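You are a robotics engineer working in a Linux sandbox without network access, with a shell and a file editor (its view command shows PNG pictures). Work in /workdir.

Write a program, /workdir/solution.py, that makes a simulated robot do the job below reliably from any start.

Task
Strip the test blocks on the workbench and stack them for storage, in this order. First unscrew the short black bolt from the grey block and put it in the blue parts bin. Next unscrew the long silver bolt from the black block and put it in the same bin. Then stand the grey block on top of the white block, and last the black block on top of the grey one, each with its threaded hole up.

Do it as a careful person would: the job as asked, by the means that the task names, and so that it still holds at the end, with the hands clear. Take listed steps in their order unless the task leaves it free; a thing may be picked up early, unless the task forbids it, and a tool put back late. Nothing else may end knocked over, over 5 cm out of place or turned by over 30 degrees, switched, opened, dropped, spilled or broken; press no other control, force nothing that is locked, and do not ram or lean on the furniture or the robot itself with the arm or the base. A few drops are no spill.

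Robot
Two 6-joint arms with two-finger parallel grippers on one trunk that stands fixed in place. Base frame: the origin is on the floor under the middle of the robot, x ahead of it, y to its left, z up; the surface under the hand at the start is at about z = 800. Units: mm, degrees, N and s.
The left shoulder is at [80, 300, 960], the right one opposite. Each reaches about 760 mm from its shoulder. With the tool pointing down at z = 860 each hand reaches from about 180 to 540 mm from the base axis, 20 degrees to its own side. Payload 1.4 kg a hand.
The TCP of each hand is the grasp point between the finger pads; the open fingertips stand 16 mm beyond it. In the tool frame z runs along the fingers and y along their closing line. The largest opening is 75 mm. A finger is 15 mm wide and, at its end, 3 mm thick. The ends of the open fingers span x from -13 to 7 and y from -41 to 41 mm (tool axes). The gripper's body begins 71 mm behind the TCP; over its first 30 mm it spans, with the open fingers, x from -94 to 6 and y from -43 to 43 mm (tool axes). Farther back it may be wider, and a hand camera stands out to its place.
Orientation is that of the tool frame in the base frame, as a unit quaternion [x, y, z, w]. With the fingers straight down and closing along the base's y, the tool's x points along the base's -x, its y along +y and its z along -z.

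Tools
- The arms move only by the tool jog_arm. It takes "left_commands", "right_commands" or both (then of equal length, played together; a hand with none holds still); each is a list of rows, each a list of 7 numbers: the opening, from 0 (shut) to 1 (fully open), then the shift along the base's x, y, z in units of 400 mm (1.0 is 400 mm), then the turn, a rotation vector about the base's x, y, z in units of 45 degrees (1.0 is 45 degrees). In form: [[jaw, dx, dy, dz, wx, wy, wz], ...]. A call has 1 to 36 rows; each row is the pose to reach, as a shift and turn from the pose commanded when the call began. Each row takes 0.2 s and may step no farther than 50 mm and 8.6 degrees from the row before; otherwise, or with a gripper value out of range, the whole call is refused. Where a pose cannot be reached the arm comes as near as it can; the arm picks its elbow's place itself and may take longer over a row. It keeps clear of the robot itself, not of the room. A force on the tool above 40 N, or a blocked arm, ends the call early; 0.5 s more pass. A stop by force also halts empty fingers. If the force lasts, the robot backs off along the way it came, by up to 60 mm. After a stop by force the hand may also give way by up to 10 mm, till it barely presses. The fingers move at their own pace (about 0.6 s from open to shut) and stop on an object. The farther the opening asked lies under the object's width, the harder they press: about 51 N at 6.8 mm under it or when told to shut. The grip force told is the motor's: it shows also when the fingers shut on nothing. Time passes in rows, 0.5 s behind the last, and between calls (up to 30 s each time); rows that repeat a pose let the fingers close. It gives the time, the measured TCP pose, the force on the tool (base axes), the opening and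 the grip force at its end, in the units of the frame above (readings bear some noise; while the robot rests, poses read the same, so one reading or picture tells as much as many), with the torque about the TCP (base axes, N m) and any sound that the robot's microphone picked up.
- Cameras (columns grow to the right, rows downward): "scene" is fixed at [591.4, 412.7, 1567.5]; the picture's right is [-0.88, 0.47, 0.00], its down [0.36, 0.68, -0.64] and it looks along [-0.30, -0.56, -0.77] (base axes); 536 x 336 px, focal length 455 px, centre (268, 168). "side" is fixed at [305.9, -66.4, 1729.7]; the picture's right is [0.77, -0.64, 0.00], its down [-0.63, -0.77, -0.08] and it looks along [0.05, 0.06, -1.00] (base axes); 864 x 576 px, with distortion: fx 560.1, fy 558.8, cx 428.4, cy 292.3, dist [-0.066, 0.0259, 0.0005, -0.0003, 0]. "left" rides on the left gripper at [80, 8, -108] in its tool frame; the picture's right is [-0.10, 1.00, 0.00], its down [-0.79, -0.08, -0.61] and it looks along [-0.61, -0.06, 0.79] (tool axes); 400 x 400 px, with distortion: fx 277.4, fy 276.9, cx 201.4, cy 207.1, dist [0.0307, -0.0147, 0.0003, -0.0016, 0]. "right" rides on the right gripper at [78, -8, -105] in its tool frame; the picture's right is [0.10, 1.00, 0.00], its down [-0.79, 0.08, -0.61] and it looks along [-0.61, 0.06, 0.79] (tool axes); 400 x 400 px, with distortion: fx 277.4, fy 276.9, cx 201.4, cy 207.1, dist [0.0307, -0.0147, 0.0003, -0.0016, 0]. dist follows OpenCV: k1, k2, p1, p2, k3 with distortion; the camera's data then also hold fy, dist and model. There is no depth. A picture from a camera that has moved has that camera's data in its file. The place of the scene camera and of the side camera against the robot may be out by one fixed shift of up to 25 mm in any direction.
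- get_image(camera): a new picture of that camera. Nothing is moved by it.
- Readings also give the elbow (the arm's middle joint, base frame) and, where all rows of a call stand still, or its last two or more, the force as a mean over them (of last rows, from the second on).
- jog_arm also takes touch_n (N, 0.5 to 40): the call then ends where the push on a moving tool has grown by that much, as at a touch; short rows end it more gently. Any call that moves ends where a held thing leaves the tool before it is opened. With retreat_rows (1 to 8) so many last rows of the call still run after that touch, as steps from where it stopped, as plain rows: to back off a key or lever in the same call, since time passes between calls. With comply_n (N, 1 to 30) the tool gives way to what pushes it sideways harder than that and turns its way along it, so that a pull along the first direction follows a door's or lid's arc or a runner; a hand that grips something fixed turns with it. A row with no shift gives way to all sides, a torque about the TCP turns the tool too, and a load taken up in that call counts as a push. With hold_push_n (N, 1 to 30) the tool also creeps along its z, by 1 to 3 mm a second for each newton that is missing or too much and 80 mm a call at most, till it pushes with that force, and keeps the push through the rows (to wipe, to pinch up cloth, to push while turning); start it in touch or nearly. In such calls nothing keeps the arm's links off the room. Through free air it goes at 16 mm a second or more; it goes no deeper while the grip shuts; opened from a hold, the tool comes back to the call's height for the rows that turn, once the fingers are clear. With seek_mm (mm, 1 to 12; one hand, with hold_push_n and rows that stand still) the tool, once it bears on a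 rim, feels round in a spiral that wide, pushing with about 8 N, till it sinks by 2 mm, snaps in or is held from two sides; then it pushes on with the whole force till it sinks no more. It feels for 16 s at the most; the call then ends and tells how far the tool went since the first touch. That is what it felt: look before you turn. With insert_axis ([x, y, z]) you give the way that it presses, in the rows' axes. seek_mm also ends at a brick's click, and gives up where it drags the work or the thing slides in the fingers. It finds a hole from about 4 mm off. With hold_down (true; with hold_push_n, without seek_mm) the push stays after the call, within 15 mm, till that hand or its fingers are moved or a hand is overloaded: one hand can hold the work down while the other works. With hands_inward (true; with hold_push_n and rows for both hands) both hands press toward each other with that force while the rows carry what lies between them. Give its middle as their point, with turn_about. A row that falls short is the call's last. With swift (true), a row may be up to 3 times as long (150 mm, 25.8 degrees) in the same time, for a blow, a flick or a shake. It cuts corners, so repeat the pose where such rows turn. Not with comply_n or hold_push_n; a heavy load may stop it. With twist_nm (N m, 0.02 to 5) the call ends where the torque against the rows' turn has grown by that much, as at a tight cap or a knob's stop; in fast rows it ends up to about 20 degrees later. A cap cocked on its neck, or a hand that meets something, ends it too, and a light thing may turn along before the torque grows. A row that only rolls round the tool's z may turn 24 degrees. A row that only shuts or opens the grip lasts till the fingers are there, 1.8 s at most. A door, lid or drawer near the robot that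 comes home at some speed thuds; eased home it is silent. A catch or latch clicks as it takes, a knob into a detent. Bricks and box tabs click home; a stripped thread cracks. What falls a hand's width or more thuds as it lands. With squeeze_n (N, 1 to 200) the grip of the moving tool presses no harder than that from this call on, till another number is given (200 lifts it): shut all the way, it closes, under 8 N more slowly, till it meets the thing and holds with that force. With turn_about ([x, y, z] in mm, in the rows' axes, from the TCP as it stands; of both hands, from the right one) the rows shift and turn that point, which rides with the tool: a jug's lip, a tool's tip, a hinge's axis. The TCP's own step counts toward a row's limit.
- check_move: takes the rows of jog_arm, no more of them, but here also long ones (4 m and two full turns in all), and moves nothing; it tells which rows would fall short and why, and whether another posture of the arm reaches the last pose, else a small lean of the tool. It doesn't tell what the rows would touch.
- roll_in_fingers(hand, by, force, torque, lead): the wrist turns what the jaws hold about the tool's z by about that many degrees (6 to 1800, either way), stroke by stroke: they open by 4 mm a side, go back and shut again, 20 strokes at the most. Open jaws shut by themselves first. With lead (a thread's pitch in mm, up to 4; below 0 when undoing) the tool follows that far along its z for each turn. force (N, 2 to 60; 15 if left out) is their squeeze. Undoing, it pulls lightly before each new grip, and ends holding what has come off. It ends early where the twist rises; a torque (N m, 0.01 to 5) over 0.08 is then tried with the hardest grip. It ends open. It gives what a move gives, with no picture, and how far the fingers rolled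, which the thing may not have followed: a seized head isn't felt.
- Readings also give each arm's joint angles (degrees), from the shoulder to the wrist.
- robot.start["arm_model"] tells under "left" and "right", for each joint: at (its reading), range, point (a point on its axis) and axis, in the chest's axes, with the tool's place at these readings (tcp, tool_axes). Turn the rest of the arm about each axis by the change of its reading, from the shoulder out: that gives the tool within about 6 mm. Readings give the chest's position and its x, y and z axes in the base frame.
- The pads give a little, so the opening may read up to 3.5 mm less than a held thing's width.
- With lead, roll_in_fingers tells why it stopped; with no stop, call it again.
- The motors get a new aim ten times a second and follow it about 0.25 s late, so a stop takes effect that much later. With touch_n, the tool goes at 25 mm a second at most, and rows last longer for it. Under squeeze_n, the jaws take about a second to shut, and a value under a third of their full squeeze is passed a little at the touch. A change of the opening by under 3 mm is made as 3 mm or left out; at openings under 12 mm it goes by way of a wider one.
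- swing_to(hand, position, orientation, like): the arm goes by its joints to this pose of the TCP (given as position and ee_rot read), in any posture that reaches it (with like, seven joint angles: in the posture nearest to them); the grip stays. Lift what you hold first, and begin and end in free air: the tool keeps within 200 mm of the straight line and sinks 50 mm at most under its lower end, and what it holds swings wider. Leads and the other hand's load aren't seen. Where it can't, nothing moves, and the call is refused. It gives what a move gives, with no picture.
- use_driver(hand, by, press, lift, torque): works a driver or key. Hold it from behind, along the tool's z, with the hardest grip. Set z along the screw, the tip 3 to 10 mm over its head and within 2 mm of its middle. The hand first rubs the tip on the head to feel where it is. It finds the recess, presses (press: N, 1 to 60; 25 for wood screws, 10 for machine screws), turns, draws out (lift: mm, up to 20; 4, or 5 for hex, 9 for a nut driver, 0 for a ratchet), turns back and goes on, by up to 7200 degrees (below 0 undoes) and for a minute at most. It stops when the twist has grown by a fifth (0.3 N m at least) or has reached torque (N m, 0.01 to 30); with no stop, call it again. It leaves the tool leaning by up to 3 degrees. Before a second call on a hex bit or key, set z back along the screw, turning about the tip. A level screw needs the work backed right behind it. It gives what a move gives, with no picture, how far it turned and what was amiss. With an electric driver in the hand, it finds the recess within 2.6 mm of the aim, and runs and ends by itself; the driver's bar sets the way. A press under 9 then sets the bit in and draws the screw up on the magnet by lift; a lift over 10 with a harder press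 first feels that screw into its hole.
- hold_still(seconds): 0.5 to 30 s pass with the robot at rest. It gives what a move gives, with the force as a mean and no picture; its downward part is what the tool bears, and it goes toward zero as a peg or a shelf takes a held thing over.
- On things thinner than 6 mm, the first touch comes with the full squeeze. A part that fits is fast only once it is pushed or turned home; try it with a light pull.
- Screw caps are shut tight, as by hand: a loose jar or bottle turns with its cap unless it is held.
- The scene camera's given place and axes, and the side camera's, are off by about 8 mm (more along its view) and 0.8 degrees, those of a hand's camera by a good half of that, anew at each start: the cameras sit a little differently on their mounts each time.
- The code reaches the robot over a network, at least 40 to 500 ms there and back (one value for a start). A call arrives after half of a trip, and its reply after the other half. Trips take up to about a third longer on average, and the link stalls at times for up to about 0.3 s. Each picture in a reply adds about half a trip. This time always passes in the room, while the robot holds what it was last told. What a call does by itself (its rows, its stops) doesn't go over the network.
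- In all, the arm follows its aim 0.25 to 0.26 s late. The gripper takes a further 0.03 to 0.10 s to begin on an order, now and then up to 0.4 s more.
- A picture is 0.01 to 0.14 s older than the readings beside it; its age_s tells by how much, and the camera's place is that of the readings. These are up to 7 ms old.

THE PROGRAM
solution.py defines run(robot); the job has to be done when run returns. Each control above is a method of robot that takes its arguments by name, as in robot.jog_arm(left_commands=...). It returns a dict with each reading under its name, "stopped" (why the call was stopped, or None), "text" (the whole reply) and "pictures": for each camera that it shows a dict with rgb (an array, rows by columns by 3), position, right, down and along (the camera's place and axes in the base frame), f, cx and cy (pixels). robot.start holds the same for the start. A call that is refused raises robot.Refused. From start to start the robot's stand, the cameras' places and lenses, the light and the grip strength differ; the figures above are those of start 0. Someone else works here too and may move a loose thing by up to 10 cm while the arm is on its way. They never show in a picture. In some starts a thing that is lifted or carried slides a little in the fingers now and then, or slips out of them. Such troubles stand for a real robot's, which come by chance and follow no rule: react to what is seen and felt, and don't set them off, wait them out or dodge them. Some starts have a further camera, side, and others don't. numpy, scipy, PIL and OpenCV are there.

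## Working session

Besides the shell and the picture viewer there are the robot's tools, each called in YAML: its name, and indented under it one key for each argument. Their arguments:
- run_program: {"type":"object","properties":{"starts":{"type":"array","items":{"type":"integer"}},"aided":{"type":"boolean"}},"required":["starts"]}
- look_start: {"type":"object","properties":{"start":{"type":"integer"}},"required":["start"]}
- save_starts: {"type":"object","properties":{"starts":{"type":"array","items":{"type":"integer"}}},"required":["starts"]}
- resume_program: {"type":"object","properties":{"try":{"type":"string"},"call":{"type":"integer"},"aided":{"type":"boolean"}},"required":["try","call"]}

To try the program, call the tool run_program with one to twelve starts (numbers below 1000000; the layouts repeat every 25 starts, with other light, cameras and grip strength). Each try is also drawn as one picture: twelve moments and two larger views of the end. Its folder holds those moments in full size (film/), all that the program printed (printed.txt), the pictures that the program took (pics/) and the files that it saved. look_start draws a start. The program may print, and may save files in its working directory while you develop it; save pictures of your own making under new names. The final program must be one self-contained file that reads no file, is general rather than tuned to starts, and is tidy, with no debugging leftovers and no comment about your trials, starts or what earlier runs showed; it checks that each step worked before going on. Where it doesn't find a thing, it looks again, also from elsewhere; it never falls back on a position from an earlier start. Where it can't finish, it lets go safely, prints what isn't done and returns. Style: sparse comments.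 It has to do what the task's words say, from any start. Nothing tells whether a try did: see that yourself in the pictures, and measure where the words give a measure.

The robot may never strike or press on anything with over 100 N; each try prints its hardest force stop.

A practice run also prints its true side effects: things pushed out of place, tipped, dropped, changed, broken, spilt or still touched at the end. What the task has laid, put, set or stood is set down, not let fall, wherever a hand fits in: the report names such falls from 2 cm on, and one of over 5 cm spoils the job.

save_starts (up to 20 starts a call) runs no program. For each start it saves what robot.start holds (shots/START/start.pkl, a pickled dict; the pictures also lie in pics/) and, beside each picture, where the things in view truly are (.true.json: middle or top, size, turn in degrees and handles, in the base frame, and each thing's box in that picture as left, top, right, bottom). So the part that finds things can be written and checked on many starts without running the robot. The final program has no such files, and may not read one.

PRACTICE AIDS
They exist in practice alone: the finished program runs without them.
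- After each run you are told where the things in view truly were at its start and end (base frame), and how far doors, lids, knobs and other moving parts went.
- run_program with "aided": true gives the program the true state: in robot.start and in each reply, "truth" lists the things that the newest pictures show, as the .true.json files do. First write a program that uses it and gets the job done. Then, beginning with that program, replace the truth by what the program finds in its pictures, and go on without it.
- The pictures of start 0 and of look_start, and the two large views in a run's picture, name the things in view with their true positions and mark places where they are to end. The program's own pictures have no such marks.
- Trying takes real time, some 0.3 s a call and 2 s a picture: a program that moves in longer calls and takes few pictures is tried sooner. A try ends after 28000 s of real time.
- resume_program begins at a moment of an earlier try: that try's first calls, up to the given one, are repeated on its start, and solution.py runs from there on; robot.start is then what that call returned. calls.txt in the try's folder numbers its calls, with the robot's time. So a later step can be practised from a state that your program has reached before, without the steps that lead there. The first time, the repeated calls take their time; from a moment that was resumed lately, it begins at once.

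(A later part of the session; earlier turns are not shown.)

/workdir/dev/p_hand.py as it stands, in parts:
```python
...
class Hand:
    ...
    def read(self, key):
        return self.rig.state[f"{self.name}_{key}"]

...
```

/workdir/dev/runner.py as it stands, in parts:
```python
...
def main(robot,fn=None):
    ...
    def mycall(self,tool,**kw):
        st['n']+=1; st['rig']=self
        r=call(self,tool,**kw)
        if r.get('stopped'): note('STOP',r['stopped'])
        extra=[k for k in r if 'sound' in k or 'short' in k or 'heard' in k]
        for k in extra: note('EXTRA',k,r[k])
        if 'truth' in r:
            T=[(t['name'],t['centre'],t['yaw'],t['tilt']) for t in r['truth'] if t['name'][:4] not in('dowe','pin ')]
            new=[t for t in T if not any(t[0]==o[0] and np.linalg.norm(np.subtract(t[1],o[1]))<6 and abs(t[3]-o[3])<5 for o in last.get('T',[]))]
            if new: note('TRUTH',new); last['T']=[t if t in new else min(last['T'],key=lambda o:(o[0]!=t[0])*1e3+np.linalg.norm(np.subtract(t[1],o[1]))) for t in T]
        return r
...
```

```bash
cd /workdir; cat dev/p_job.py
```

```text
from p_see import *
import itertools

STROKE = 184.0
BITE = 10.0  # how far the fingertips reach below the top of a bolt's head
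NEAREST = 350.0  # blocks are not set down closer to the robot than this


def note(*a):
    pass


class Trouble(Exception):
    pass


def flat(T, z=TABLE):
    x, y, _ = apply(T, [0, 0, BLOCK[2] / 2])
    return standing(x, y, yaw_of(T), z)


def gap(A, B):
    return norm(A[:2, 3] - B[:2, 3])


def turned_like(T, other):
    """T or T turned by half a turn, whichever is nearer to other."""
    return T if T[:3, 0] @ other[:3, 0] >= 0 else T @ standing(0, 0, 180, 0)


def surface_points(lo, hi):
    grid = np.array(list(itertools.product(np.linspace(0, 1, 5), repeat=3)))
    return np.array(lo) + grid[(np.abs(grid - 0.5) == 0.5).any(1)] * (np.array(hi) - lo)


BLOCK_BOX = (CORNERS[0] * BLOCK, CORNERS[7] * BLOCK)
BIN_WALLS = [(np.array(lo, float), np.array(hi, float)) for lo, hi in (
    ((-62, 43, 0), (69, 53, 75)), ((-62, -53, 0), (69, -43, 75)),
    ((53, -53, 0), (69, 53, 75)), ((-70, -53, 0), (-60, 53, 38)))]


class Job:
    def __init__(self, robot):
        self.rig = Rig(robot)
        self.hands = self.rig.hands
        self.where = {}
        self.stack = ["white"]
        self.heads = {name: head for name, (_, head) in BOLTS.items()}
        self.load = {hand: None for hand in self.hands}

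    # Moving about

    def floor(self, name):
        return TABLE + BLOCK[2] * (self.stack.index(name) if name in self.stack else 0)

    def boxes(self, *skip):
        out = []
        for name, T in self.where.items():
            if name == "bin":
                out += [(T, lo, hi) for lo, hi in BIN_WALLS]
            elif name not in skip:
                out.append((T, *BLOCK_BOX))
                if name in self.heads:
                    out.append((T, *self.bolt_box(name)))
        return out

    def bolt_box(self, name):
        return np.r_[HOLE - 6.5, BLOCK[2]], np.r_[HOLE + 6.5, BLOCK[2] + self.heads[name]]

    def cloud(self, hand):
        points = gripper_cloud(5 * round(max(hand.opening, hand.jaw) / 5))
        return points if self.load[hand] is None else np.r_[points, self.load[hand]]

    def raised(self, hand, q, share=1.0):
        """The joint angles q drawn toward a high, folded posture."""
        high = hand.chain.inverse(tool_at(hand.chain.points[0] * [1, 1, 0] + [270, 0, 1080], 0, 30))
        high[[0, 5]] = q[[0, 5]]
        return q + share * (high - q)

    def go(self, hand, T):
        """Move to T through free air, rising on the way as far as needed."""
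        a, b = hand.joints, hand.chain.inverse(T)
        if b is None:
            raise Trouble("the place is out of reach")
        boxes, cloud = self.boxes(), self.cloud(hand)

        def probe(q):
            P = hand.chain.forward(q)
            return P[:3, 3], clearance(apply(P, cloud), boxes)

        ends, best = [probe(a), probe(b)], None
        for f, g in ((0, 0), (0.2, 0), (0, 0.2), (0.2, 0.2), (0.4, 0.4), (0.7, 0.7), (1, 1)):
            route = [a, self.raised(hand, a, f), self.raised(hand, b, g), b]
            spare = 99.0
            for p, q in zip(route, route[1:]):
                for t in np.linspace(0, 1, int(np.abs(q - p).max() / 3) + 2)[1:]:
                    at, free = probe(p + t * (q - p))
                    spare = min(spare, free - min(35, *(c - 3 + 0.15 * norm(at - e) for e, c in ends)))
            if best is None or spare > best[0]:
                best = spare, route
            if spare >= 0:
                break
        note("go", hand.name, T[:3, 3], "spare", best[0], f, g)
        self.check(hand.sweep(best[1][1:]))

    def check(self, stopped):
        if stopped:
            raise Trouble(f"the arm was stopped ({stopped})")

    def move(self, hand, T, step=20.0, tol=1.2, tries=3):
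        self.check(hand.line(T, step))
        hand.settle(T, tol, tries)

    def park(self, hand):
        T = tool_at([305, hand.sign * 415, 1080], hand.sign * 25, 30)
        if norm(hand.pose[:3, 3] - T[:3, 3]) > 30:
            self.go(hand, T)

    def take_turn(self, hand):
        for other in self.hands:
            if other is not hand:
                self.park(other)

    def view_pose(self, hand, point, distance=150):
        boxes, cloud = self.boxes(), self.cloud(hand)
        for back, tilt in itertools.product((distance, distance + 40, distance + 90), range(15, 61, 5)):
            T = backed(tool_at(point, hand.heading(point), tilt), back)
            if hand.margin(T) > 5 and clearance(apply(T, cloud), boxes) > 35:
                return T
        raise Trouble("there is no place to look from")

    # Looking

    def calibrate(self):
        for hand in self.hands:
            self.check(hand.line(shifted(hand.pose, [-20, 0, 80])))
        for hand in self.hands:
            gray = View(self.rig.state["pictures"][hand.name]).rgb.mean(2)
            for y, heading in ((400, 0), (330, 10), (460, -10)):
                self.go(hand, tool_at([340, hand.sign * y, 1000], hand.sign * heading, 5))
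                view = hand.look()
                gray = np.maximum(gray, view.rgb.mean(2))
                mount = calibrate_mount(view, view.rgb.mean(2), hand.nominal)
                mount = calibrate_mount(view, gray, hand.nominal) if mount is None else mount
                if mount is not None:
                    hand.mount = mount
                    break
            note("mount", hand.name, hand.mount[:3, 3] - hand.nominal[:3, 3])

    def survey(self, names=("white", "grey", "black", "bin")):
        """Find the named things with all cameras, from further places if need be."""
        votes = {name: [] for name in names}
        for x, y, heading in ((300, 160, -25), (300, 300, -10), (260, 260, -45), (330, 40, -15)):
            for hand in self.hands:
                self.take_turn(hand)
                self.go(hand, tool_at([x, hand.sign * y, 1070], hand.sign * heading, 22))
                self.collect(hand.look(), votes, 1.0)
            self.park(hand)
            for view in self.rig.fixed_views():
                self.collect(view, votes, 0.6)
            missing = [name for name in names if not self.elect(name, votes[name])]
            if not missing:
                return
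        raise Trouble("cannot find: " + ", ".join(missing))

    def collect(self, view, votes, weight):
        if "bin" in votes:
            seen = sight_bin(view)
            if seen and seen.shown > 0.5 and seen.score > 0.6:
                votes["bin"].append((weight * (seen.score - 0.5) * seen.shown, seen.T))
        blocks = [name for name in votes if name != "bin"]
        for z in {self.floor(name) for name in blocks}:
            for seen in sight_blocks(view, *WORK_AREA, z):
                for name in blocks:
                    if self.floor(name) == z and seen.looks(name) and seen.shown > 0.6 and seen.hole > 0.07:
                        votes[name].append((weight * max(seen.score - 0.45, 0.01) * seen.shown, seen.T))

    def elect(self, name, votes):
        groups = [[v for v in votes if gap(v[1], T) < 55] for _, T in votes]
        group = max(groups, key=lambda g: sum(w for w, _ in g), default=[])
        note("elect", name, [(round(w, 2), T[:2, 3].round(), round(yaw_of(T))) for w, T in votes])
        if sum(w for w, _ in group) < 0.15:
            return False
        x, y = np.average([T[:2, 3] for _, T in group], 0, [w for w, _ in group])
        self.update(name, standing(x, y, yaw_of(max(group, key=lambda v: v[0])[1])))
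        return True

    def update(self, name, T):
        T = flat(T, self.floor(name))
        if name in self.stack and name in self.where:
            for other in self.stack:
                if other != name:
                    self.where[other] = shifted(self.where[other], T[:3, 3] - self.where[name][:3, 3])
        self.where[name] = T

    def spot(self, view, name, reach=140):
        """A block near its last known place in this view, or None."""
        for r in (35, reach):
            for seen in sight_blocks(view, self.where[name][:2, 3], r, self.floor(name), 5):
                note("spot", name, r, seen.T[:3, 3], yaw_of(seen.T), np.degrees(seen.T[:2, 2]), "s", seen.score, seen.shown, seen.tone, seen.hole)
                if seen.looks(name) and seen.score > 0.52 and seen.shown > 0.6 and seen.hole > 0.07:
                    return seen.T
        return None

    def locate(self, hand, name):
        """Look at a block from near by; returns its pose as this hand's readings have it."""
        self.take_turn(hand)
        for attempt in range(4):
            before = self.where[name]
            self.go(hand, self.view_pose(hand, apply(before, [0, 0, 45]), 150 + 30 * attempt))
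            T = self.spot(hand.look(), name)
            if T is not None:
                self.update(name, T)
                if gap(T, before) < 45:
                    return T
            elif attempt % 2:
                self.survey([name])
        raise Trouble(f"cannot find the {name} block")

    def track(self, view, name, T, level=None, loose=(2.0, 8.0, 20.0)):
        """Follow a block from one picture to the next."""
        seen = track_block(view, T, T if level is None else level, loose)
        note("track", name, seen.T[:3, 3] - T[:3, 3], wrap(yaw_of(seen.T) - yaw_of(T)), np.degrees(seen.T[:2, 2]), "s", seen.score, seen.shown)
        if seen.score > 0.5 and seen.shown > 0.2:
            self.update(name, seen.T)
            return seen.T
        again = self.spot(view, name)
        if again is None:
            raise Trouble(f"lost sight of the {name} block")
        self.update(name, again)
        if gap(again, T) > 25 or abs(wrap(yaw_of(again) - yaw_of(T), 180)) > 20:
            raise Trouble(f"the {name} block has moved")
        return turned_like(again, T)

    # Carrying blocks

    def grips(self, name):
        """Tool poses in a block's frame, with their width and a liking."""
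        for heading, tilt, height in itertools.product((0, 90, 180, 270), range(0, 56, 5), (36, 46)):
            width = BLOCK[1] if heading % 180 == 0 else BLOCK[0]
            liking = -0.5 * (width - BLOCK[0]) - 0.12 * abs(tilt - 25) - 0.1 * (height - 36)
            G = tool_at([0, 0, height], heading, tilt)
            if name not in self.heads or clearance(apply(shifted(G, [0, 0, TABLE]), gripper_cloud(75)),
                                                   [(standing(0, 0, 0), *self.bolt_box(name))]) > 8:
                yield G, width, liking

    def ease(self, hand, G, boxes, above):
        """How comfortably the open hand can be at G and come there; below zero it can't."""
        poses = [G, shifted(G, [0, 0, above]), backed(G, 60), backed(G, 115)]
        margin = min(hand.margin(G) - 6, hand.margin(poses[1]) - 3, hand.margin(poses[3]) - 1)
        if margin < 0:
            return margin
        room = min(clearance(apply(T, gripper_cloud(75)), boxes) for T in poses) - 7
        return min(margin, room) if room < 0 else min(margin, 12) + min(room, 12)

    def plan_carry(self, hand, name, targets, above):
        """The best (score, grip, width, target) to take a block to one of the (pose, liking) targets."""
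        boxes, best = self.boxes(name), None
        for G, width, liking in self.grips(name):
            first = self.ease(hand, self.where[name] @ G, boxes, 25)
            for target, bonus in targets if first >= 0 else []:
                if best is None or first + 24 + liking + bonus > best[0]:
                    second = self.ease(hand, target @ G, boxes, above)
                    if second >= 0 and (best is None or first + second + liking + bonus > best[0]):
                        best = first + second + liking + bonus, G, width, target
        return best

    def pick(self, hand, name, T, grip, width):
        """Grip the block seen at T and lift it; returns its pose in the tool frame."""
        hand.jaw = FULL
        self.go(hand, backed(T @ grip, 115))
        for back in (72, 25, 0):
            T = self.track(hand.look(), name, T, loose=(3.0, 10.0, 20.0) if back > 50 else (1.5, 8.0, 10.0))
            self.move(hand, backed(T @ grip, back))
        hand.grip(0, squeeze_n=200)
        note("pick", name, width, hand.opening)
        if abs(hand.opening - width + 1) > 4:
            raise Trouble(f"the grip on the {name} block failed")
        held = inv(hand.pose) @ T
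        self.load[hand] = apply(held, surface_points(*BLOCK_BOX))
        if name in self.stack:
            self.stack.remove(name)
        self.last = self.where.pop(name)
        self.check(hand.line(shifted(hand.pose, [0, 0, 30]), 12))
        return self.held_pose(hand, hand.look(), held)

    def held_pose(self, hand, view, held):
        if hand.opening < BLOCK[0] - 6:
            raise Trouble("the block slipped out of the fingers")
        T = view.tool @ held
        seen = track_block(view, T, T, (6.0, 8.0, 3.0))
        now = inv(view.tool) @ seen.T
        note("held", apply(now, [0, 0, 33]) - apply(held, [0, 0, 33]), rotvec(now[:3, :3] @ held[:3, :3].T), "s", seen.score, seen.shown)
        held = now if seen.score > 0.45 else held
        self.load[hand] = apply(held, surface_points(*BLOCK_BOX))
        view.hide(block_points(view.tool @ held), 3)
        return held

    def lower(self, hand, most):
        """Sink until the load rests on something; returns whether it does."""
        top, sent = hand.pose[2, 3], 0.0
        while top - hand.pose[2, 3] < most:
            self.check(hand.line(shifted(hand.pose, [0, 0, -4]), 2.0))
            sent += 4
            note("lower", sent, top - hand.pose[2, 3], hand.read("force"))
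            if sent - (top - hand.pose[2, 3]) > 7:
                return True
        return False

    def let_go(self, hand, width=FULL, back=100):
        hand.grip(width)
        self.load[hand] = None
        T = hand.pose
        self.check(hand.line(shifted(backed(T, back), [0, 0, 6]), 15))

    def shift_block(self, hand, name, T, plan):
        """Carry a block to a free place on the bench."""
        _, grip, width, target = plan
        held = self.pick(hand, name, T, grip, width)
        down = pose(T[:3, :3] @ self.last[:3, :3].T @ target[:3, :3], [*target[:2, 3], T[2, 3]])
        self.go(hand, shifted(down @ inv(held), [0, 0, 30]))
        held = self.held_pose(hand, hand.look(), held)
        self.move(hand, shifted(down @ inv(held), [0, 0, 10]), 10)
        if not self.lower(hand, 35):
            raise Trouble(f"the {name} block found no footing")
        self.where[name] = flat(hand.pose @ held)
        self.let_go(hand)

    def free_places(self, name):
        """Poses on the bench that leave room around the block, nearest first."""
        T, boxes = self.where[name], self.boxes(name)
        body = surface_points(*BLOCK_BOX) + [0, 0, 60] * np.array([0, 0, 0])
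        places = [standing(x, y, yaw_of(T)) for x in np.arange(NEAREST, 500, 15) for y in np.arange(-300, 301, 15)]
        for P in sorted(places, key=lambda P: gap(P, T)):
            if min(norm(np.maximum(np.maximum(lo - p, p - hi), 0)) for B, lo, hi in boxes
                   for p in [apply(inv(B), apply(P, [0, 0, 20]))]) > 78:
                yield P

    def stack_targets(self):
        base = self.where[self.stack[-1]]
        return [(base @ standing(0, 0, turn, BLOCK[2]), -8.0 * (turn % 180 > 0)) for turn in (0, 90, 180, 270)]

    def plan_stacking(self, name):
        plans = [(self.plan_carry(hand, name, self.stack_targets(), 30), hand) for hand in self.hands]
        return max((p for p in plans if p[0]), key=lambda p: p[0][0], default=(None, None))

    def nearer_hand(self, name):
        return min(self.hands, key=lambda hand: norm(self.where[name][:2, 3] - hand.chain.points[0][:2]))

    def stack_block(self, name):
        base = self.stack[-1]
        self.locate(self.nearer_hand(base), base)
        plan, hand = self.plan_stacking(name)
        if plan is None:
            raise Trouble("no plan")
        T = self.locate(hand, name)
        plan = self.plan_carry(hand, name, self.stack_targets(), 30)
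        if plan is None:
            raise Trouble("no plan")
        _, grip, width, target = plan
        note("stack plan", plan[0], hand.name, angle(grip[:3, 2], -UP), width, yaw_of(target))
        on_base = inv(self.where[base]) @ target
        held = self.pick(hand, name, T, grip, width)
        G = target @ inv(held)
        self.go(hand, backed(G, 115))
        B = self.where[base]
        for i, (back, above) in enumerate(((45, 12), (0, 12), (0, 6))):
            view = hand.look()
            held = self.held_pose(hand, view, held)
            B = self.track(view, base, B, loose=(3.0, 10.0, 10.0) if i == 0 else (1.0, 8.0, 2.0))
            self.move(hand, shifted(backed(B @ on_base @ inv(held), back), above * B[:3, 2]), 15)
        if not self.lower(hand, 22):
            raise Trouble(f"the {name} block found no footing")
        self.where[name] = self.where[base] @ on_base
        self.stack.append(name)
        self.let_go(hand)
        view = hand.look()
        T = self.track(view, name, B @ on_base)
        view.hide(block_points(T))
        note("offset", (inv(self.track(view, base, B)) @ T)[:3, 3])

    # Bolts

    def screwing_margin(self, hand, T, name):
        p = apply(T, [*HOLE, BLOCK[2] + BOLTS[name][1] + 30])
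        if norm(p[:2] - hand.chain.points[0][:2]) < 240:
            return -90.0
        return min(hand.margin(tool_at(p, hand.heading(p) + turn, 0)) for turn in (-STROKE / 2, 0, STROKE / 2))

    def plan_drop(self, hand, reach):
        """The best tool pose in the bin's frame to lay down a bolt that sticks out by reach."""
        B, boxes, cloud, best = self.where["bin"], self.boxes(), gripper_cloud(25), None
        for x, heading, tilt, lift in itertools.product((20, 0, -20), range(-45, 46, 15), range(10, 61, 10), (0, 12, 24)):
            local = backed(tool_at([x, 0, BIN_FLOOR + 2 + lift], heading, tilt), reach)
            liking = -0.6 * lift + 0.1 * min(tilt, 40) - 0.05 * abs(x - 10)
            if best and liking + 26 < best[0]:
                continue
            G = B @ local
            way = [shifted(backed(G, d), [0, 0, d / 2]) for d in (0, 20, 40, 70)]
            margin = min(hand.margin(way[0]) - 7, hand.margin(way[-1]) - 2)
            if margin >= 0:
                room = min(clearance(apply(T, cloud), boxes) for T in way) - 4
                score = liking + min(margin, 10) + 2 * min(room, 8)
                if room >= 0 and (best is None or score > best[0]):
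                    best = score, local, lift
        return best

    def strip(self, name):
        reach = BOLTS[name][0] + 16 - BITE
        drops = [(self.plan_drop(hand, reach), hand) for hand in self.hands]
        note("drops", [(h.name, d and (d[0], d[2])) for d, h in drops])
        drops = [d for d in drops if d[0]]
        if not drops:
            raise Trouble("the bin is out of reach")
        hand = max(drops, key=lambda d: d[0][0] + 10 * (self.screwing_margin(d[1], self.where[name], name) > 7))[1]
        T = self.locate(hand, name)
        if self.screwing_margin(hand, self.where[name], name) < 7:
            places = (P for P in self.free_places(name) if self.screwing_margin(hand, P, name) > 13)
            plan = self.plan_carry(hand, name, [(P, -0.05 * gap(P, T)) for P in itertools.islice(places, 8)], 30)
            if plan is None:
                raise Trouble("no plan")
            note("shift", plan[0], plan[3][:3, 3], angle(plan[1][:3, 2], -UP), plan[2])
            self.shift_block(hand, name, T, plan)
            T = self.locate(hand, name)
        self.unscrew(hand, name, T)
        self.put_in_bin(hand, name, reach)

    def over_bolt(self, hand, T, name, axis, above=0.0):
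        """The pose at which a stroke begins."""
        p = apply(T, [*HOLE, BLOCK[2] + self.heads[name]])
        lean = rot(np.degrees(np.cross(UP, axis)))
        R = lean @ tool_at(p, hand.heading(p) - STROKE / 2, 0)[:3, :3]
        return pose(R, p + axis * (16 - BITE + above))

    def unscrew(self, hand, name, T):
        hand.jaw = 34.0
        self.go(hand, self.over_bolt(hand, T, name, UP, 40))
        level = standing(0, 0, 0)
        axis = UP
        for above in (20, 0):
            T = self.track(hand.look(), name, T, level, (3.0, 10.0, 90.0))
            axis = T[:3, 2]
            self.move(hand, self.over_bolt(hand, T, name, axis, above))
        anchor, level = apply(T, [*HOLE, BLOCK[2]]), T
        for stroke in range(60):
            for _ in range(3):
                view = hand.look()
                before, T = T, self.track(view, name, T, level, (1.5, 5.0, 90.0))
                axis = (3 * axis + T[:3, 2]) / norm(3 * axis + T[:3, 2])
                G = self.over_bolt(hand, T, name, axis)
                miss = (inv(view.tool) @ G)[:3, 3]
                hand.settle(G, 1.5, 2)
                if norm(miss) < 6:
                    break
            hand.grip(0, squeeze_n=20)
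            note("stroke", stroke, miss, hand.opening, self.heads[name], yaw_of(T))
            if not 8 < hand.opening < 14.5:
                hand.grip(34.0)
                self.heads[name] = max(self.heads[name] - 2, BOLTS[name][1] - 2)
                continue
            A, hole = hand.pose, apply(T, [*HOLE, BLOCK[2]])
            pull = (anchor - hole) * [0.5, 0.5, 0]
            d = pull * min(1, 4 / (norm(pull) + 1e-6)) + axis * PITCH / 2
            self.check(hand.play(A, [pose(A[:3, :3] @ rot([0, 0, -STROKE * t]), A[:3, 3] + d * t) for t in np.arange(1, 13) / 12]))
            self.heads[name] += PITCH / 2
            if self.heads[name] - BOLTS[name][1] > 8 and self.comes_free(hand, name, T, A, axis):
                return
            hand.grip(34.0)
            B = hand.pose
            self.check(hand.play(B, [pose(B[:3, :3] @ rot([0, 0, STROKE * t]), B[:3, 3] - d * t * [1, 1, 0]) for t in np.arange(1, 11) / 10]))
        raise Trouble("the bolt does not come out")

    def comes_free(self, hand, name, T, gripped, axis):
        """Pull the gripped bolt up a little and see whether the block stays behind."""
        B = hand.pose
        view = hand.look()
        T = track_block(view, shifted(T, (B - gripped)[:3, 3] * [1, 1, 0]), T, (3.0, 8.0, 20.0)).T
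        depth = apply(inv(view.tool) @ T, [*HOLE, BLOCK[2]])[2]
        for lift in (8, 22):
            self.move(hand, shifted(B, lift * axis), 4.0, 2.0, 2)
            view = hand.look()
            rise = view.tool[:3, 3] - B[:3, 3]
            seen = max((track_block(view, S, S, (6.0, 8.0, 20.0)) for S in (T, shifted(T, rise))), key=lambda s: s.score)
            parted = apply(inv(view.tool) @ seen.T, [*HOLE, BLOCK[2]])[2] - depth
            note("pull", lift, rise, parted, seen.score, np.degrees(seen.T[:2, 2]), hand.opening, hand.read("force"))
            if parted < 0.6 * (rise @ axis) or hand.opening < 5:
                self.move(hand, B, 4.0, 1.5, 3)
                return False
        del self.heads[name]
        self.load[hand] = np.array([[0, 0, z] for z in np.linspace(10, BOLTS[name][0] + 16 - BITE, 6)])
        hand.grip(0, squeeze_n=200)
        return True

    def put_in_bin(self, hand, name, reach):
        self.go(hand, self.view_pose(hand, apply(self.where["bin"], [-10, 0, 30]), 190))
        seen = sight_bin(hand.look())
        note("bin", seen.T[:3, 3], yaw_of(seen.T), np.degrees(seen.T[:2, 2]), seen.score, seen.shown)
        self.update("bin", seen.T)
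        _, local, lift = self.plan_drop(hand, reach)
        note("drop", local[:3, 3], angle(local[:3, 2], -UP), lift)
        way = lambda B, d: shifted(backed(B @ local, d), [0, 0, d / 2])
        B = seen.T
        self.go(hand, way(B, 70))
        for d in (35, 8):
            seen = sight_bin(hand.look(), [yaw_of(B)])
            note("bin", seen.T[:3, 3], yaw_of(seen.T), np.degrees(seen.T[:2, 2]), seen.score, seen.shown)
            B = seen.T
            self.move(hand, way(B, d), 15)
        self.move(hand, shifted(way(B, 0), [0, 0, 5]), 10)
        hand.look()
        self.lower(hand, 12)
        hand.grip(22.0)
        self.load[hand] = None
        self.check(hand.line(way(B, 70), 15))
        hand.look()


def run(robot):
    job = Job(robot)
    job.calibrate()
    job.survey()
    job.strip("grey")
    job.strip("black")
    job.stack_block("grey")
    job.stack_block("black")
    for hand in job.hands:
        job.park(hand)
```

```bash
cd /workdir; python - <<'E'
s=open('dev/runner.py').read()
s=s.replace("if t['name'][:4] not in('dowe','pin ')]","if t['name'][:4] in('test','shor','long','part')]")
open('dev/runner.py','w').write(s)
E
python - <<'E'
import json
print([ (t['name']) for t in json.load(open('/workdir/shots/2/pics/000_side.true.json'))] if __import__('os').path.exists('/workdir/shots/2/pics/000_side.true.json') else __import__('os').listdir('/workdir/shots/2/pics'))
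E
```

```text
Traceback (most recent call last):
  File "<stdin>", line 2, in <module>
TypeError: string indices must be integers, not 'str'
```

run_program:
  starts: [2]
  aided: true

```text
start 2: the program ran to its end; ended at 354 s after 251 calls; force stops 0; side effects: none; picture: runs/009_start2/film.png
truly, at the start (base frame, mm): test block middle [430.0, 50.0, 834.0], turned -90.0 degrees; short bolt middle [422.0, 32.0, 870.0], turned -90.0 degrees; parts bin middle [589.0, -50.0, 838.0], turned -90.0 degrees; test block middle [430.0, -150.0, 834.0], turned -90.0 degrees; long bolt middle [422.0, -168.0, 880.0], turned -90.0 degrees; test block middle [550.0, 170.0, 834.0], turned -90.0 degrees; dowel pin middle [572.0, -629.0, 831.0], turned -90.0 degrees; dowel pin middle [572.0, -657.0, 831.0], turned -90.0 degrees; dowel pin middle [572.0, -685.0, 831.0], turned -90.0 degrees; pin rack middle [572.0, -685.0, 811.0], turned -90.0 degrees
truly, at the end (base frame, mm): test block middle [356.0, 37.0, 834.0], turned -102.0 degrees; short bolt middle [571.0, -48.0, 808.0], turned 81.0 degrees; parts bin middle [590.0, -50.0, 838.0], turned -90.0 degrees; test block middle [416.0, -151.0, 834.0], turned -49.0 degrees; long bolt middle [422.0, -170.0, 880.0], turned 83.0 degrees; test block middle [550.0, 170.0, 834.0], turned -90.0 degrees
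truly, parts that move: vise release button slides from 0 (shut) to 6 (open) mm: -0 at the start, -0 to -0 on the way, -0 at the end; vise jaw slides from 0 (shut) to 97 (open) mm: 61.6 at the start, 61.6 to 61.6 on the way, 61.6 at the end; vise handle turns from 0 (shut) to 360 (open) degrees: 0 at the start, 0 to 0 on the way, 0 at the end
p
    self.unscrew(hand, name, T)
    ~~~~~~~~~~~~^^^^^^^^^^^^^^^
  File "/workdir/dev/p_job.py", line 448, in unscrew
    before, T = T, self.track(view, name, T, level, (1.5, 5.0, 90.0))
                   ~~~~~~~~~~^^^^^^^^^^^^^^^^^^^^^^^^^^^^^^^^^^^^^^^^
  File "/workdir/dev/p_job.py", line 232, in track
    raise Trouble(f"the {name} block has moved")
p_job.Trouble: the black block has moved
```

```bash
cd /workdir; cut -c1-230 runs/009_start2/notes.txt
```

```text
[1 1s v-1] TRUTH [('test block', [430.0, 50.0, 834.0], -90.0, 0), ('short bolt', [422.0, 32.0, 870.0], -90.0, 0), ('parts bin', [589.0, -50.0, 838.0], -90.0, 0), ('test block', [430.0, -150.0, 834.0], -90.0, 0), ('long bolt', [422
[2 3s v-1] go left [ 340.  400. 1000.] spare 99.00 0 0
[4 4s v0] mount left [-5.2  5.  -3.2]
[4 4s v0] go right [ 340. -400. 1000.] spare 99.00 0 0
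[6 6s v1] mount right [-0.2  1.3 -0.8]
[6 6s v1] go right [ 305. -415. 1080.] spare 99.00 0 0
[7 8s v1] go left [ 300.  160. 1070.] spare 99.00 0 0
[9 10s v2] go left [ 305.  415. 1080.] spare 99.00 0 0
[10 15s v2] go right [ 300. -160. 1070.] spare 99.00 0 0
[12 17s v3] go right [ 305. -415. 1080.] spare 99.00 0 0
[15 22s v3] elect white [((0.32), ([558., 152.]), 1), ((0.22), ([548., 185.]), 0)]
[15 22s v3] elect grey [((0.44), ([431.,  37.]), -1), ((0.36), ([438.,  69.]), 2), ((0.22), ([438.,  23.]), 0), ((0.24), ([427.,  62.]), 0)]
[15 22s v3] elect black [((0.27), ([ 431., -170.]), 0), ((0.43), ([ 438., -135.]), 1), ((0.28), ([ 437., -169.]), 0), ((0.25), ([ 429., -141.]), -1)]
[15 22s v3] elect bin [((0.43), ([586., -63.]), 0), ((0.43), ([595., -32.]), 1), ((0.24), ([597., -66.]), 0), ((0.25), ([595., -44.]), 0)]
[15 22s v3] drops [('left', ((15.700000000000003), 0)), ('right', ((15.700000000000003), 0))]
[15 22s v3] go left [401.   70.2 989.9] spare 61.17 0 0
[17 30s v4] spot grey 35 [430.1  40.  800.4] -0.51 [-0.1  1.8] s 0.73 1.00 0.69 0.33
[17 30s v4] shift 44.03 [395.  90. 800.] 25.00 55.70
[17 30s v4] go left [430.2  92.9 939. ] spare 24.19 0 0
[19 33s v5] track grey [ 0.3 -0.2  0. ] 0.04 [0.5 3.1] s 0.78 1.00
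[24 37s v6] track grey [-1.6 -1.8 -0.4] -0.12 [0.8 3.5] s 0.77 1.00
[29 42s v7] track grey [-0.1  1.4  0.4] -0.03 [1.3 3. ] s 0.67 0.92
[32 46s v7] pick grey 55.70 55.80
[33 47s v7] TRUTH [('test block', [423.0, 55.0, 841.0], -90.0, 3), ('short bolt', [417.0, 37.0, 878.0], -90.0, 3)]
[34 47s v8] held [ 1.6 -0.9  0.3] [0.1 0.6 1.7] s 0.68 0.65
[34 47s v8] go left [395.9  89.5 867.6] spare 3.00 0 0
[35 48s v8] TRUTH [('test block', [397.0, 93.0, 870.0], -88.0, 1), ('short bolt', [390.0, 75.0, 907.0], -88.0, 1)]
[36 48s v9] held [ 0.4 -0.5 -0.3] [1.  0.1 1.8] s 0.62 0.65
[37 50s v9] TRUTH [('test block', [397.0, 95.0, 855.0], -87.0, 2), ('short bolt', [389.0, 77.0, 891.0], -87.0, 2)]
[38 51s v9] TRUTH [('test block', [395.0, 97.0, 844.0], -86.0, 1), ('short bolt', [388.0, 78.0, 880.0], -86.0, 1)]
[41 54s v9] lower 4.00 0.20 [-0.5, 0.2, 0.3]
[42 55s v9] lower 8.00 2.80 [0.1, 0.4, -1.3]
[43 56s v9] TRUTH [('test block', [397.0, 96.0, 837.0], -86.0, 1), ('short bolt', [390.0, 77.0, 873.0], -86.0, 1)]
[43 56s v9] lower 12.00 7.30 [-1.1, 0.5, -1.2]
[44 57s v9] lower 16.00 9.80 [1.4, -0.4, 1.6]
[45 58s v9] lower 20.00 10.00 [1.4, -1.1, 2.2]
[47 62s v9] go left [362.9 110.9 989.9] spare 5.21 0 0
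[49 64s v10] spot grey 35 [397.5  87.1 799.6] 3.75 [-0.1  1.4] s 0.69 1.00 0.68 0.33
[49 64s v10] go left [390.6  70.7 930.7] spare 5.97 0 0
[51 68s v11] track grey [-4.   1.5 -3.6] -0.02 [1.  0.7] s 0.83 1.00
[56 72s v12] track grey [ 1.3  0.6 -0.2] 0.59 [0.6 2.3] s 0.80 1.00
[59 74s v13] track grey [0.1 0.3 0.7] -0.58 [0.6 2.1] s 0.74 0.92
[61 78s v13] stroke 0 [ 0.6 -0.2 -1. ] 10.90 18.00 3.73
[65 85s v14] track grey [-4.  -6.9  0. ] 0.89 [0.4 3.1] s 0.78 0.92
[67 86s v15] track grey [-0.1  0.6 -0.3] 0.28 [0.5 2.2] s 0.77 0.91
[69 90s v15] stroke 1 [ 0.5 -0.8  0.8] 10.10 18.62 4.90
[70 93s v15] TRUTH [('test block', [390.0, 88.0, 834.0], -85.0, 0), ('short bolt', [384.0, 70.0, 871.0], -94.0, 0)]
[73 98s v16] track grey [-4.9 -4.4  0.5] -0.99 [0.7 2.4] s 0.77 0.92
[75 99s v17] track grey [ 0.3 -0.2 -0.6] 0.56 [0.5 2.5] s 0.73 0.91
[76 102s v17] stroke 2 [ 2.2 -0.9  1.1] 10.10 19.25 4.47
[77 105s v17] TRUTH [('test block', [386.0, 82.0, 834.0], -85.0, 0), ('short bolt', [380.0, 64.0, 872.0], 85.0, 0)]
[80 110s v18] track grey [-4.5 -6.4  0.2] 0.10 [0.5 3.3] s 0.77 0.91
[82 113s v18] stroke 3 [-4.2 -0.9  1.7] 10.10 19.88 4.57
[86 121s v19] track grey [-2.6 -3.6  0.4] -0.06 [0.6 3.5] s 0.76 0.91
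[88 124s v19] stroke 4 [-3.   0.1 -0.3] 10.10 20.50 4.51
[89 127s v19] TRUTH [('test block', [380.0, 74.0, 834.0], -84.0, 0), ('short bolt', [374.0, 55.0, 873.0], 83.0, 0)]
[92 131s v20] track grey [-2.8 -5.5  0. ] 1.07 [0.6 3.5] s 0.75 0.91
[94 135s v20] stroke 5 [-4.7 -0.5  0.1] 10.10 21.12 5.59
[98 143s v21] track grey [-4.3 -3.7 -0.1] -1.66 [0.6 3.5] s 0.80 0.91
[100 147s v21] stroke 6 [-3.4 -1.1 -0.9] 10.10 21.75 3.92
[101 150s v21] TRUTH [('test block', [374.0, 66.0, 834.0], -84.0, 0), ('short bolt', [368.0, 48.0, 875.0], 81.0, 0)]
[104 154s v22] track grey [-2.8 -3.7  0.2] 1.99 [0.6 3.1] s 0.78 0.86
[106 158s v22] stroke 7 [-4.3  1.2  0.7] 10.10 22.38 5.91
[107 161s v22] TRUTH [('test block', [370.0, 61.0, 834.0], -83.0, 0)]
[110 165s v23] track grey [-3.2 -5.  -0.3] 1.01 [0.6 3.7] s 0.82 0.91
[112 169s v23] stroke 8 [-3.6 -0.4  1.2] 10.10 23.00 6.91
[113 172s v23] TRUTH [('short bolt', [362.0, 41.0, 876.0], 80.0, 0)]
[116 177s v24] track grey [-3.3 -2.4  0.3] -1.56 [0.7 3.2] s 0.82 0.91
[119 182s v24] stroke 9 [-4.2 -3.  -1.5] 10.10 23.62 5.36
[120 185s v24] TRUTH [('test block', [364.0, 56.0, 834.0], -86.0, 0)]
[123 189s v25] track grey [-3.7 -3.2 -0.1] -1.26 [0.7 3.2] s 0.77 0.91
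[125 192s v25] stroke 10 [-4.5 -3.3  1.1] 10.10 24.25 4.09
[126 196s v25] TRUTH [('short bolt', [355.0, 35.0, 877.0], 78.0, 0)]
[129 200s v26] track grey [-2.9 -3.1  0.1] -0.02 [0.8 3.5] s 0.80 0.91
[131 204s v26] stroke 11 [-1.5 -0.9 -0.2] 10.10 24.88 4.07
[132 207s v26] TRUTH [('test block', [357.0, 49.0, 834.0], -86.0, 0)]
[135 211s v27] track grey [-4.3 -3.2  0.3] -0.17 [0.8 3.3] s 0.80 0.91
[138 216s v27] stroke 12 [-4.4 -1.9 -0.2] 10.10 25.50 3.90
[139 219s v27] TRUTH [('short bolt', [347.0, 30.0, 878.0], 77.0, 0)]
[142 222s v28] TRUTH [('test block', [351.0, 50.0, 837.0], -88.0, 1)]
[143 222s v28] TRUTH [('test block', [356.0, 48.0, 844.0], -89.0, 0), ('short bolt', [349.0, 30.0, 888.0], 78.0, 0)]
[144 222s v29] pull 8 [ 0.8  0.3 10.3] -0.13 0.59 [-0.1  2.2] 10.10 [-3.4, 2.7, -4.7]
[146 225s v29] TRUTH [('test block', [356.0, 47.0, 835.0], -89.0, 0), ('short bolt', [349.0, 30.0, 879.0], 77.0, 0)]
[149 229s v30] track grey [-0.8 -2.2  0.1] -3.63 [0.9 3.6] s 0.81 0.91
[152 234s v30] stroke 13 [-1.7 -1.1  2.2] 10.10 26.12 0.27
[156 239s v31] TRUTH [('short bolt', [345.0, 29.0, 884.0], -102.0, 1)]
[158 240s v32] pull 8 [-0.1  1.   6. ] 0.07 0.44 [4.5 5.4] 10.10 [6.5, -3.3, -3.5]
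[160 242s v32] TRUTH [('short bolt', [348.0, 27.0, 879.0], -102.0, 1)]
[163 246s v33] track grey [ 0.6 -2.4 -0.2] -4.75 [0.9 2.3] s 0.82 1.00
[165 247s v34] track grey [1.2 1.  0.3] 0.38 [1.  2.7] s 0.78 0.95
[167 251s v34] stroke 14 [ 2.7 -0.9  0.9] 10.10 26.75 -4.10
[171 257s v35] TRUTH [('short bolt', [344.0, 29.0, 885.0], 77.0, 1)]
[173 258s v36] pull 8 [-0.7  0.8  6.3] 3.32 0.50 [0.6 2.5] 10.10 [2.2, -1.3, -4.7]
[175 260s v36] TRUTH [('short bolt', [348.0, 26.0, 881.0], 77.0, 1)]
[179 265s v37] track grey [-0.4 -2.2 -0.3] -2.41 [1.1 3.4] s 0.85 0.95
[181 266s v38] track grey [-0.2 -0.5  0.6] -0.31 [1.  3.1] s 0.81 0.92
[182 269s v38] stroke 15 [ 0.5 -0.9 -0.7] 10.10 27.38 -6.82
[183 272s v38] TRUTH [('test block', [354.0, 40.0, 834.0], -95.0, 0)]
[188 275s v40] pull 8 [-0.5  3.   5. ] 0.77 0.50 [3.3 6.2] 10.10 [-1.9, 0.0, -5.9]
[189 276s v40] TRUTH [('test block', [358.0, 35.0, 836.0], -98.0, 4)]
[195 283s v41] track grey [-1.1 -4.7 -0.3] -4.94 [1. 2.] s 0.76 0.96
[198 288s v41] stroke 16 [ 1.3 -0.3  2.7] 10.10 28.00 -11.76
[199 291s v41] TRUTH [('short bolt', [342.0, 17.0, 880.0], 78.0, 1)]
[202 293s v42] TRUTH [('short bolt', [341.0, 18.0, 888.0], 78.0, 1)]
[203 293s v43] pull 8 [-0.5  1.1  8.2] 9.97 0.54 [1.5 3. ] 10.10 [-0.1, -0.2, -1.7]
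[204 295s v43] TRUTH [('short bolt', [343.0, 17.0, 902.0], 78.0, 1)]
[205 295s v44] pull 22 [ 1.   0.3 22.3] 24.71 0.51 [1.7 3.4] 10.10 [-0.7, -1.0, -2.2]
[206 296s v44] go left [503.6   2.5 994.5] spare 3.00 0 0
[207 300s v44] TRUTH [('short bolt', [506.0, -4.0, 980.0], 1.0, 29)]
[208 300s v45] bin [587.  -55.9 811.3] -0.91 [-2.   2.3] 0.70 0.99
[208 300s v45] drop [-27.6   0.   30.1] 50.00 0
[208 300s v45] go left [503.3 -51.6 918.4] spare 3.00 0 0
[209 303s v45] TRUTH [('short bolt', [519.0, -46.0, 889.0], 42.0, 51)]
[210 303s v46] bin [582.  -56.2 810.5] -0.26 [2.4 1.1] 0.66 0.99
[211 304s v46] TRUTH [('short bolt', [540.0, -54.0, 875.0], 42.0, 49)]
[212 305s v46] TRUTH [('short bolt', [540.0, -55.0, 865.0], 41.0, 48)]
[214 307s v46] TRUTH [('short bolt', [540.0, -52.0, 859.0], 41.0, 47)]
[215 307s v47] bin [582.7 -52.5 808.6] 0.58 [4.3 1. ] 0.64 0.91
[216 309s v47] TRUTH [('short bolt', [558.0, -50.0, 834.0], 41.0, 46)]
[219 311s v47] TRUTH [('short bolt', [562.0, -49.0, 828.0], 41.0, 45)]
[220 312s v47] TRUTH [('short bolt', [567.0, -53.0, 829.0], 41.0, 46)]
[224 315s v48] lower 4.00 0.40 [-1.8, 2.1, 1.4]
[225 316s v48] TRUTH [('short bolt', [568.0, -51.0, 823.0], 41.0, 45)]
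[225 316s v48] lower 8.00 3.10 [-0.1, -0.7, 1.7]
[226 317s v48] lower 12.00 5.70 [1.4, -1.9, 1.5]
[227 318s v48] TRUTH [('short bolt', [568.0, -50.0, 816.0], 41.0, 45)]
[227 318s v48] lower 16.00 10.90 [1.6, -1.3, 1.3]
[228 319s v48] lower 20.00 11.40 [-1.5, -0.2, 2.2]
[229 321s v48] TRUTH [('short bolt', [571.0, -48.0, 808.0], 81.0, 85)]
[231 323s v49] drops [('left', ((20.722285539723178), 0)), ('right', ((25.25865578388984), 0))]
[231 323s v49] go left [ 305.  415. 1080.] spare 8.53 0.20 0
[232 329s v49] go right [ 398.3 -165.7  989.9] spare 39.23 0 0
[234 332s v50] spot black 35 [ 436.8 -139.2  800.9] 1.23 [-1.1 -1.8] s 0.90 1.00 0.19 0.85
[234 332s v50] go right [ 427.3 -160.6  949.9] spare 5.76 0 0
[236 336s v51] track black [-1.  -4.6  0.1] -1.26 [-3.5 -1. ] s 0.80 1.00
[240 339s v52] track black [-2.5  0.5  0.6] 0.05 [-1. -1.] s 0.74 1.00
[244 342s v53] track black [ 2.7 -0.3 -0.8] 0.14 [-4.5 -1.3] s 0.68 0.96
[247 347s v53] stroke 0 [ 0.2 -4.7  1.1] 11.10 37.00 0.16
[248 350s v53] TRUTH [('test block', [416.0, -152.0, 834.0], -49.0, 1)]
[251 354s v54] track black [-4.4 -6.7  1. ] -3.24 [-1.7 -0.8] s 0.22 0.96
[251 354s v54] spot black 35 [ 418.7 -146.5  799. ] 40.81 [-0.4 -1.3] s 0.85 0.96 0.15 0.73
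[251 354s v54] Traceback (most recent call last):
  File "/workdir/dev/runner.py", line 30, in main
    try: (fn or p_job.run)(robot)
         ~~~~~~~~~~~~~~~~~^^^^^^^
  File "/workdir/dev/p_job.py", line 523, in run
    job.strip("black")
    ~~~~~~~~~^^^^^^^^^
  File "/workdir/dev/p_job.py", line 425, in strip
    self.unscrew(hand, name, T)
    ~~~~~~~~~~~~^^^^^^^^^^^^^^^
  File "/workdir/dev/p_job.py", line 448, in unscrew
    before, T = T, self.track(view, name, T, level, (1.5, 5.0, 90.0))
                   ~~~~~~~~~~^^^^^^^^^^^^^^^^^^^^^^^^^^^^^^^^^^^^^^^^
  File "/workdir/dev/p_job.py", line 232, in track
    raise Trouble(f"the {name} block has moved")
p_job.Trouble: the black block has moved

[251 354s v54] real time 216.90
```

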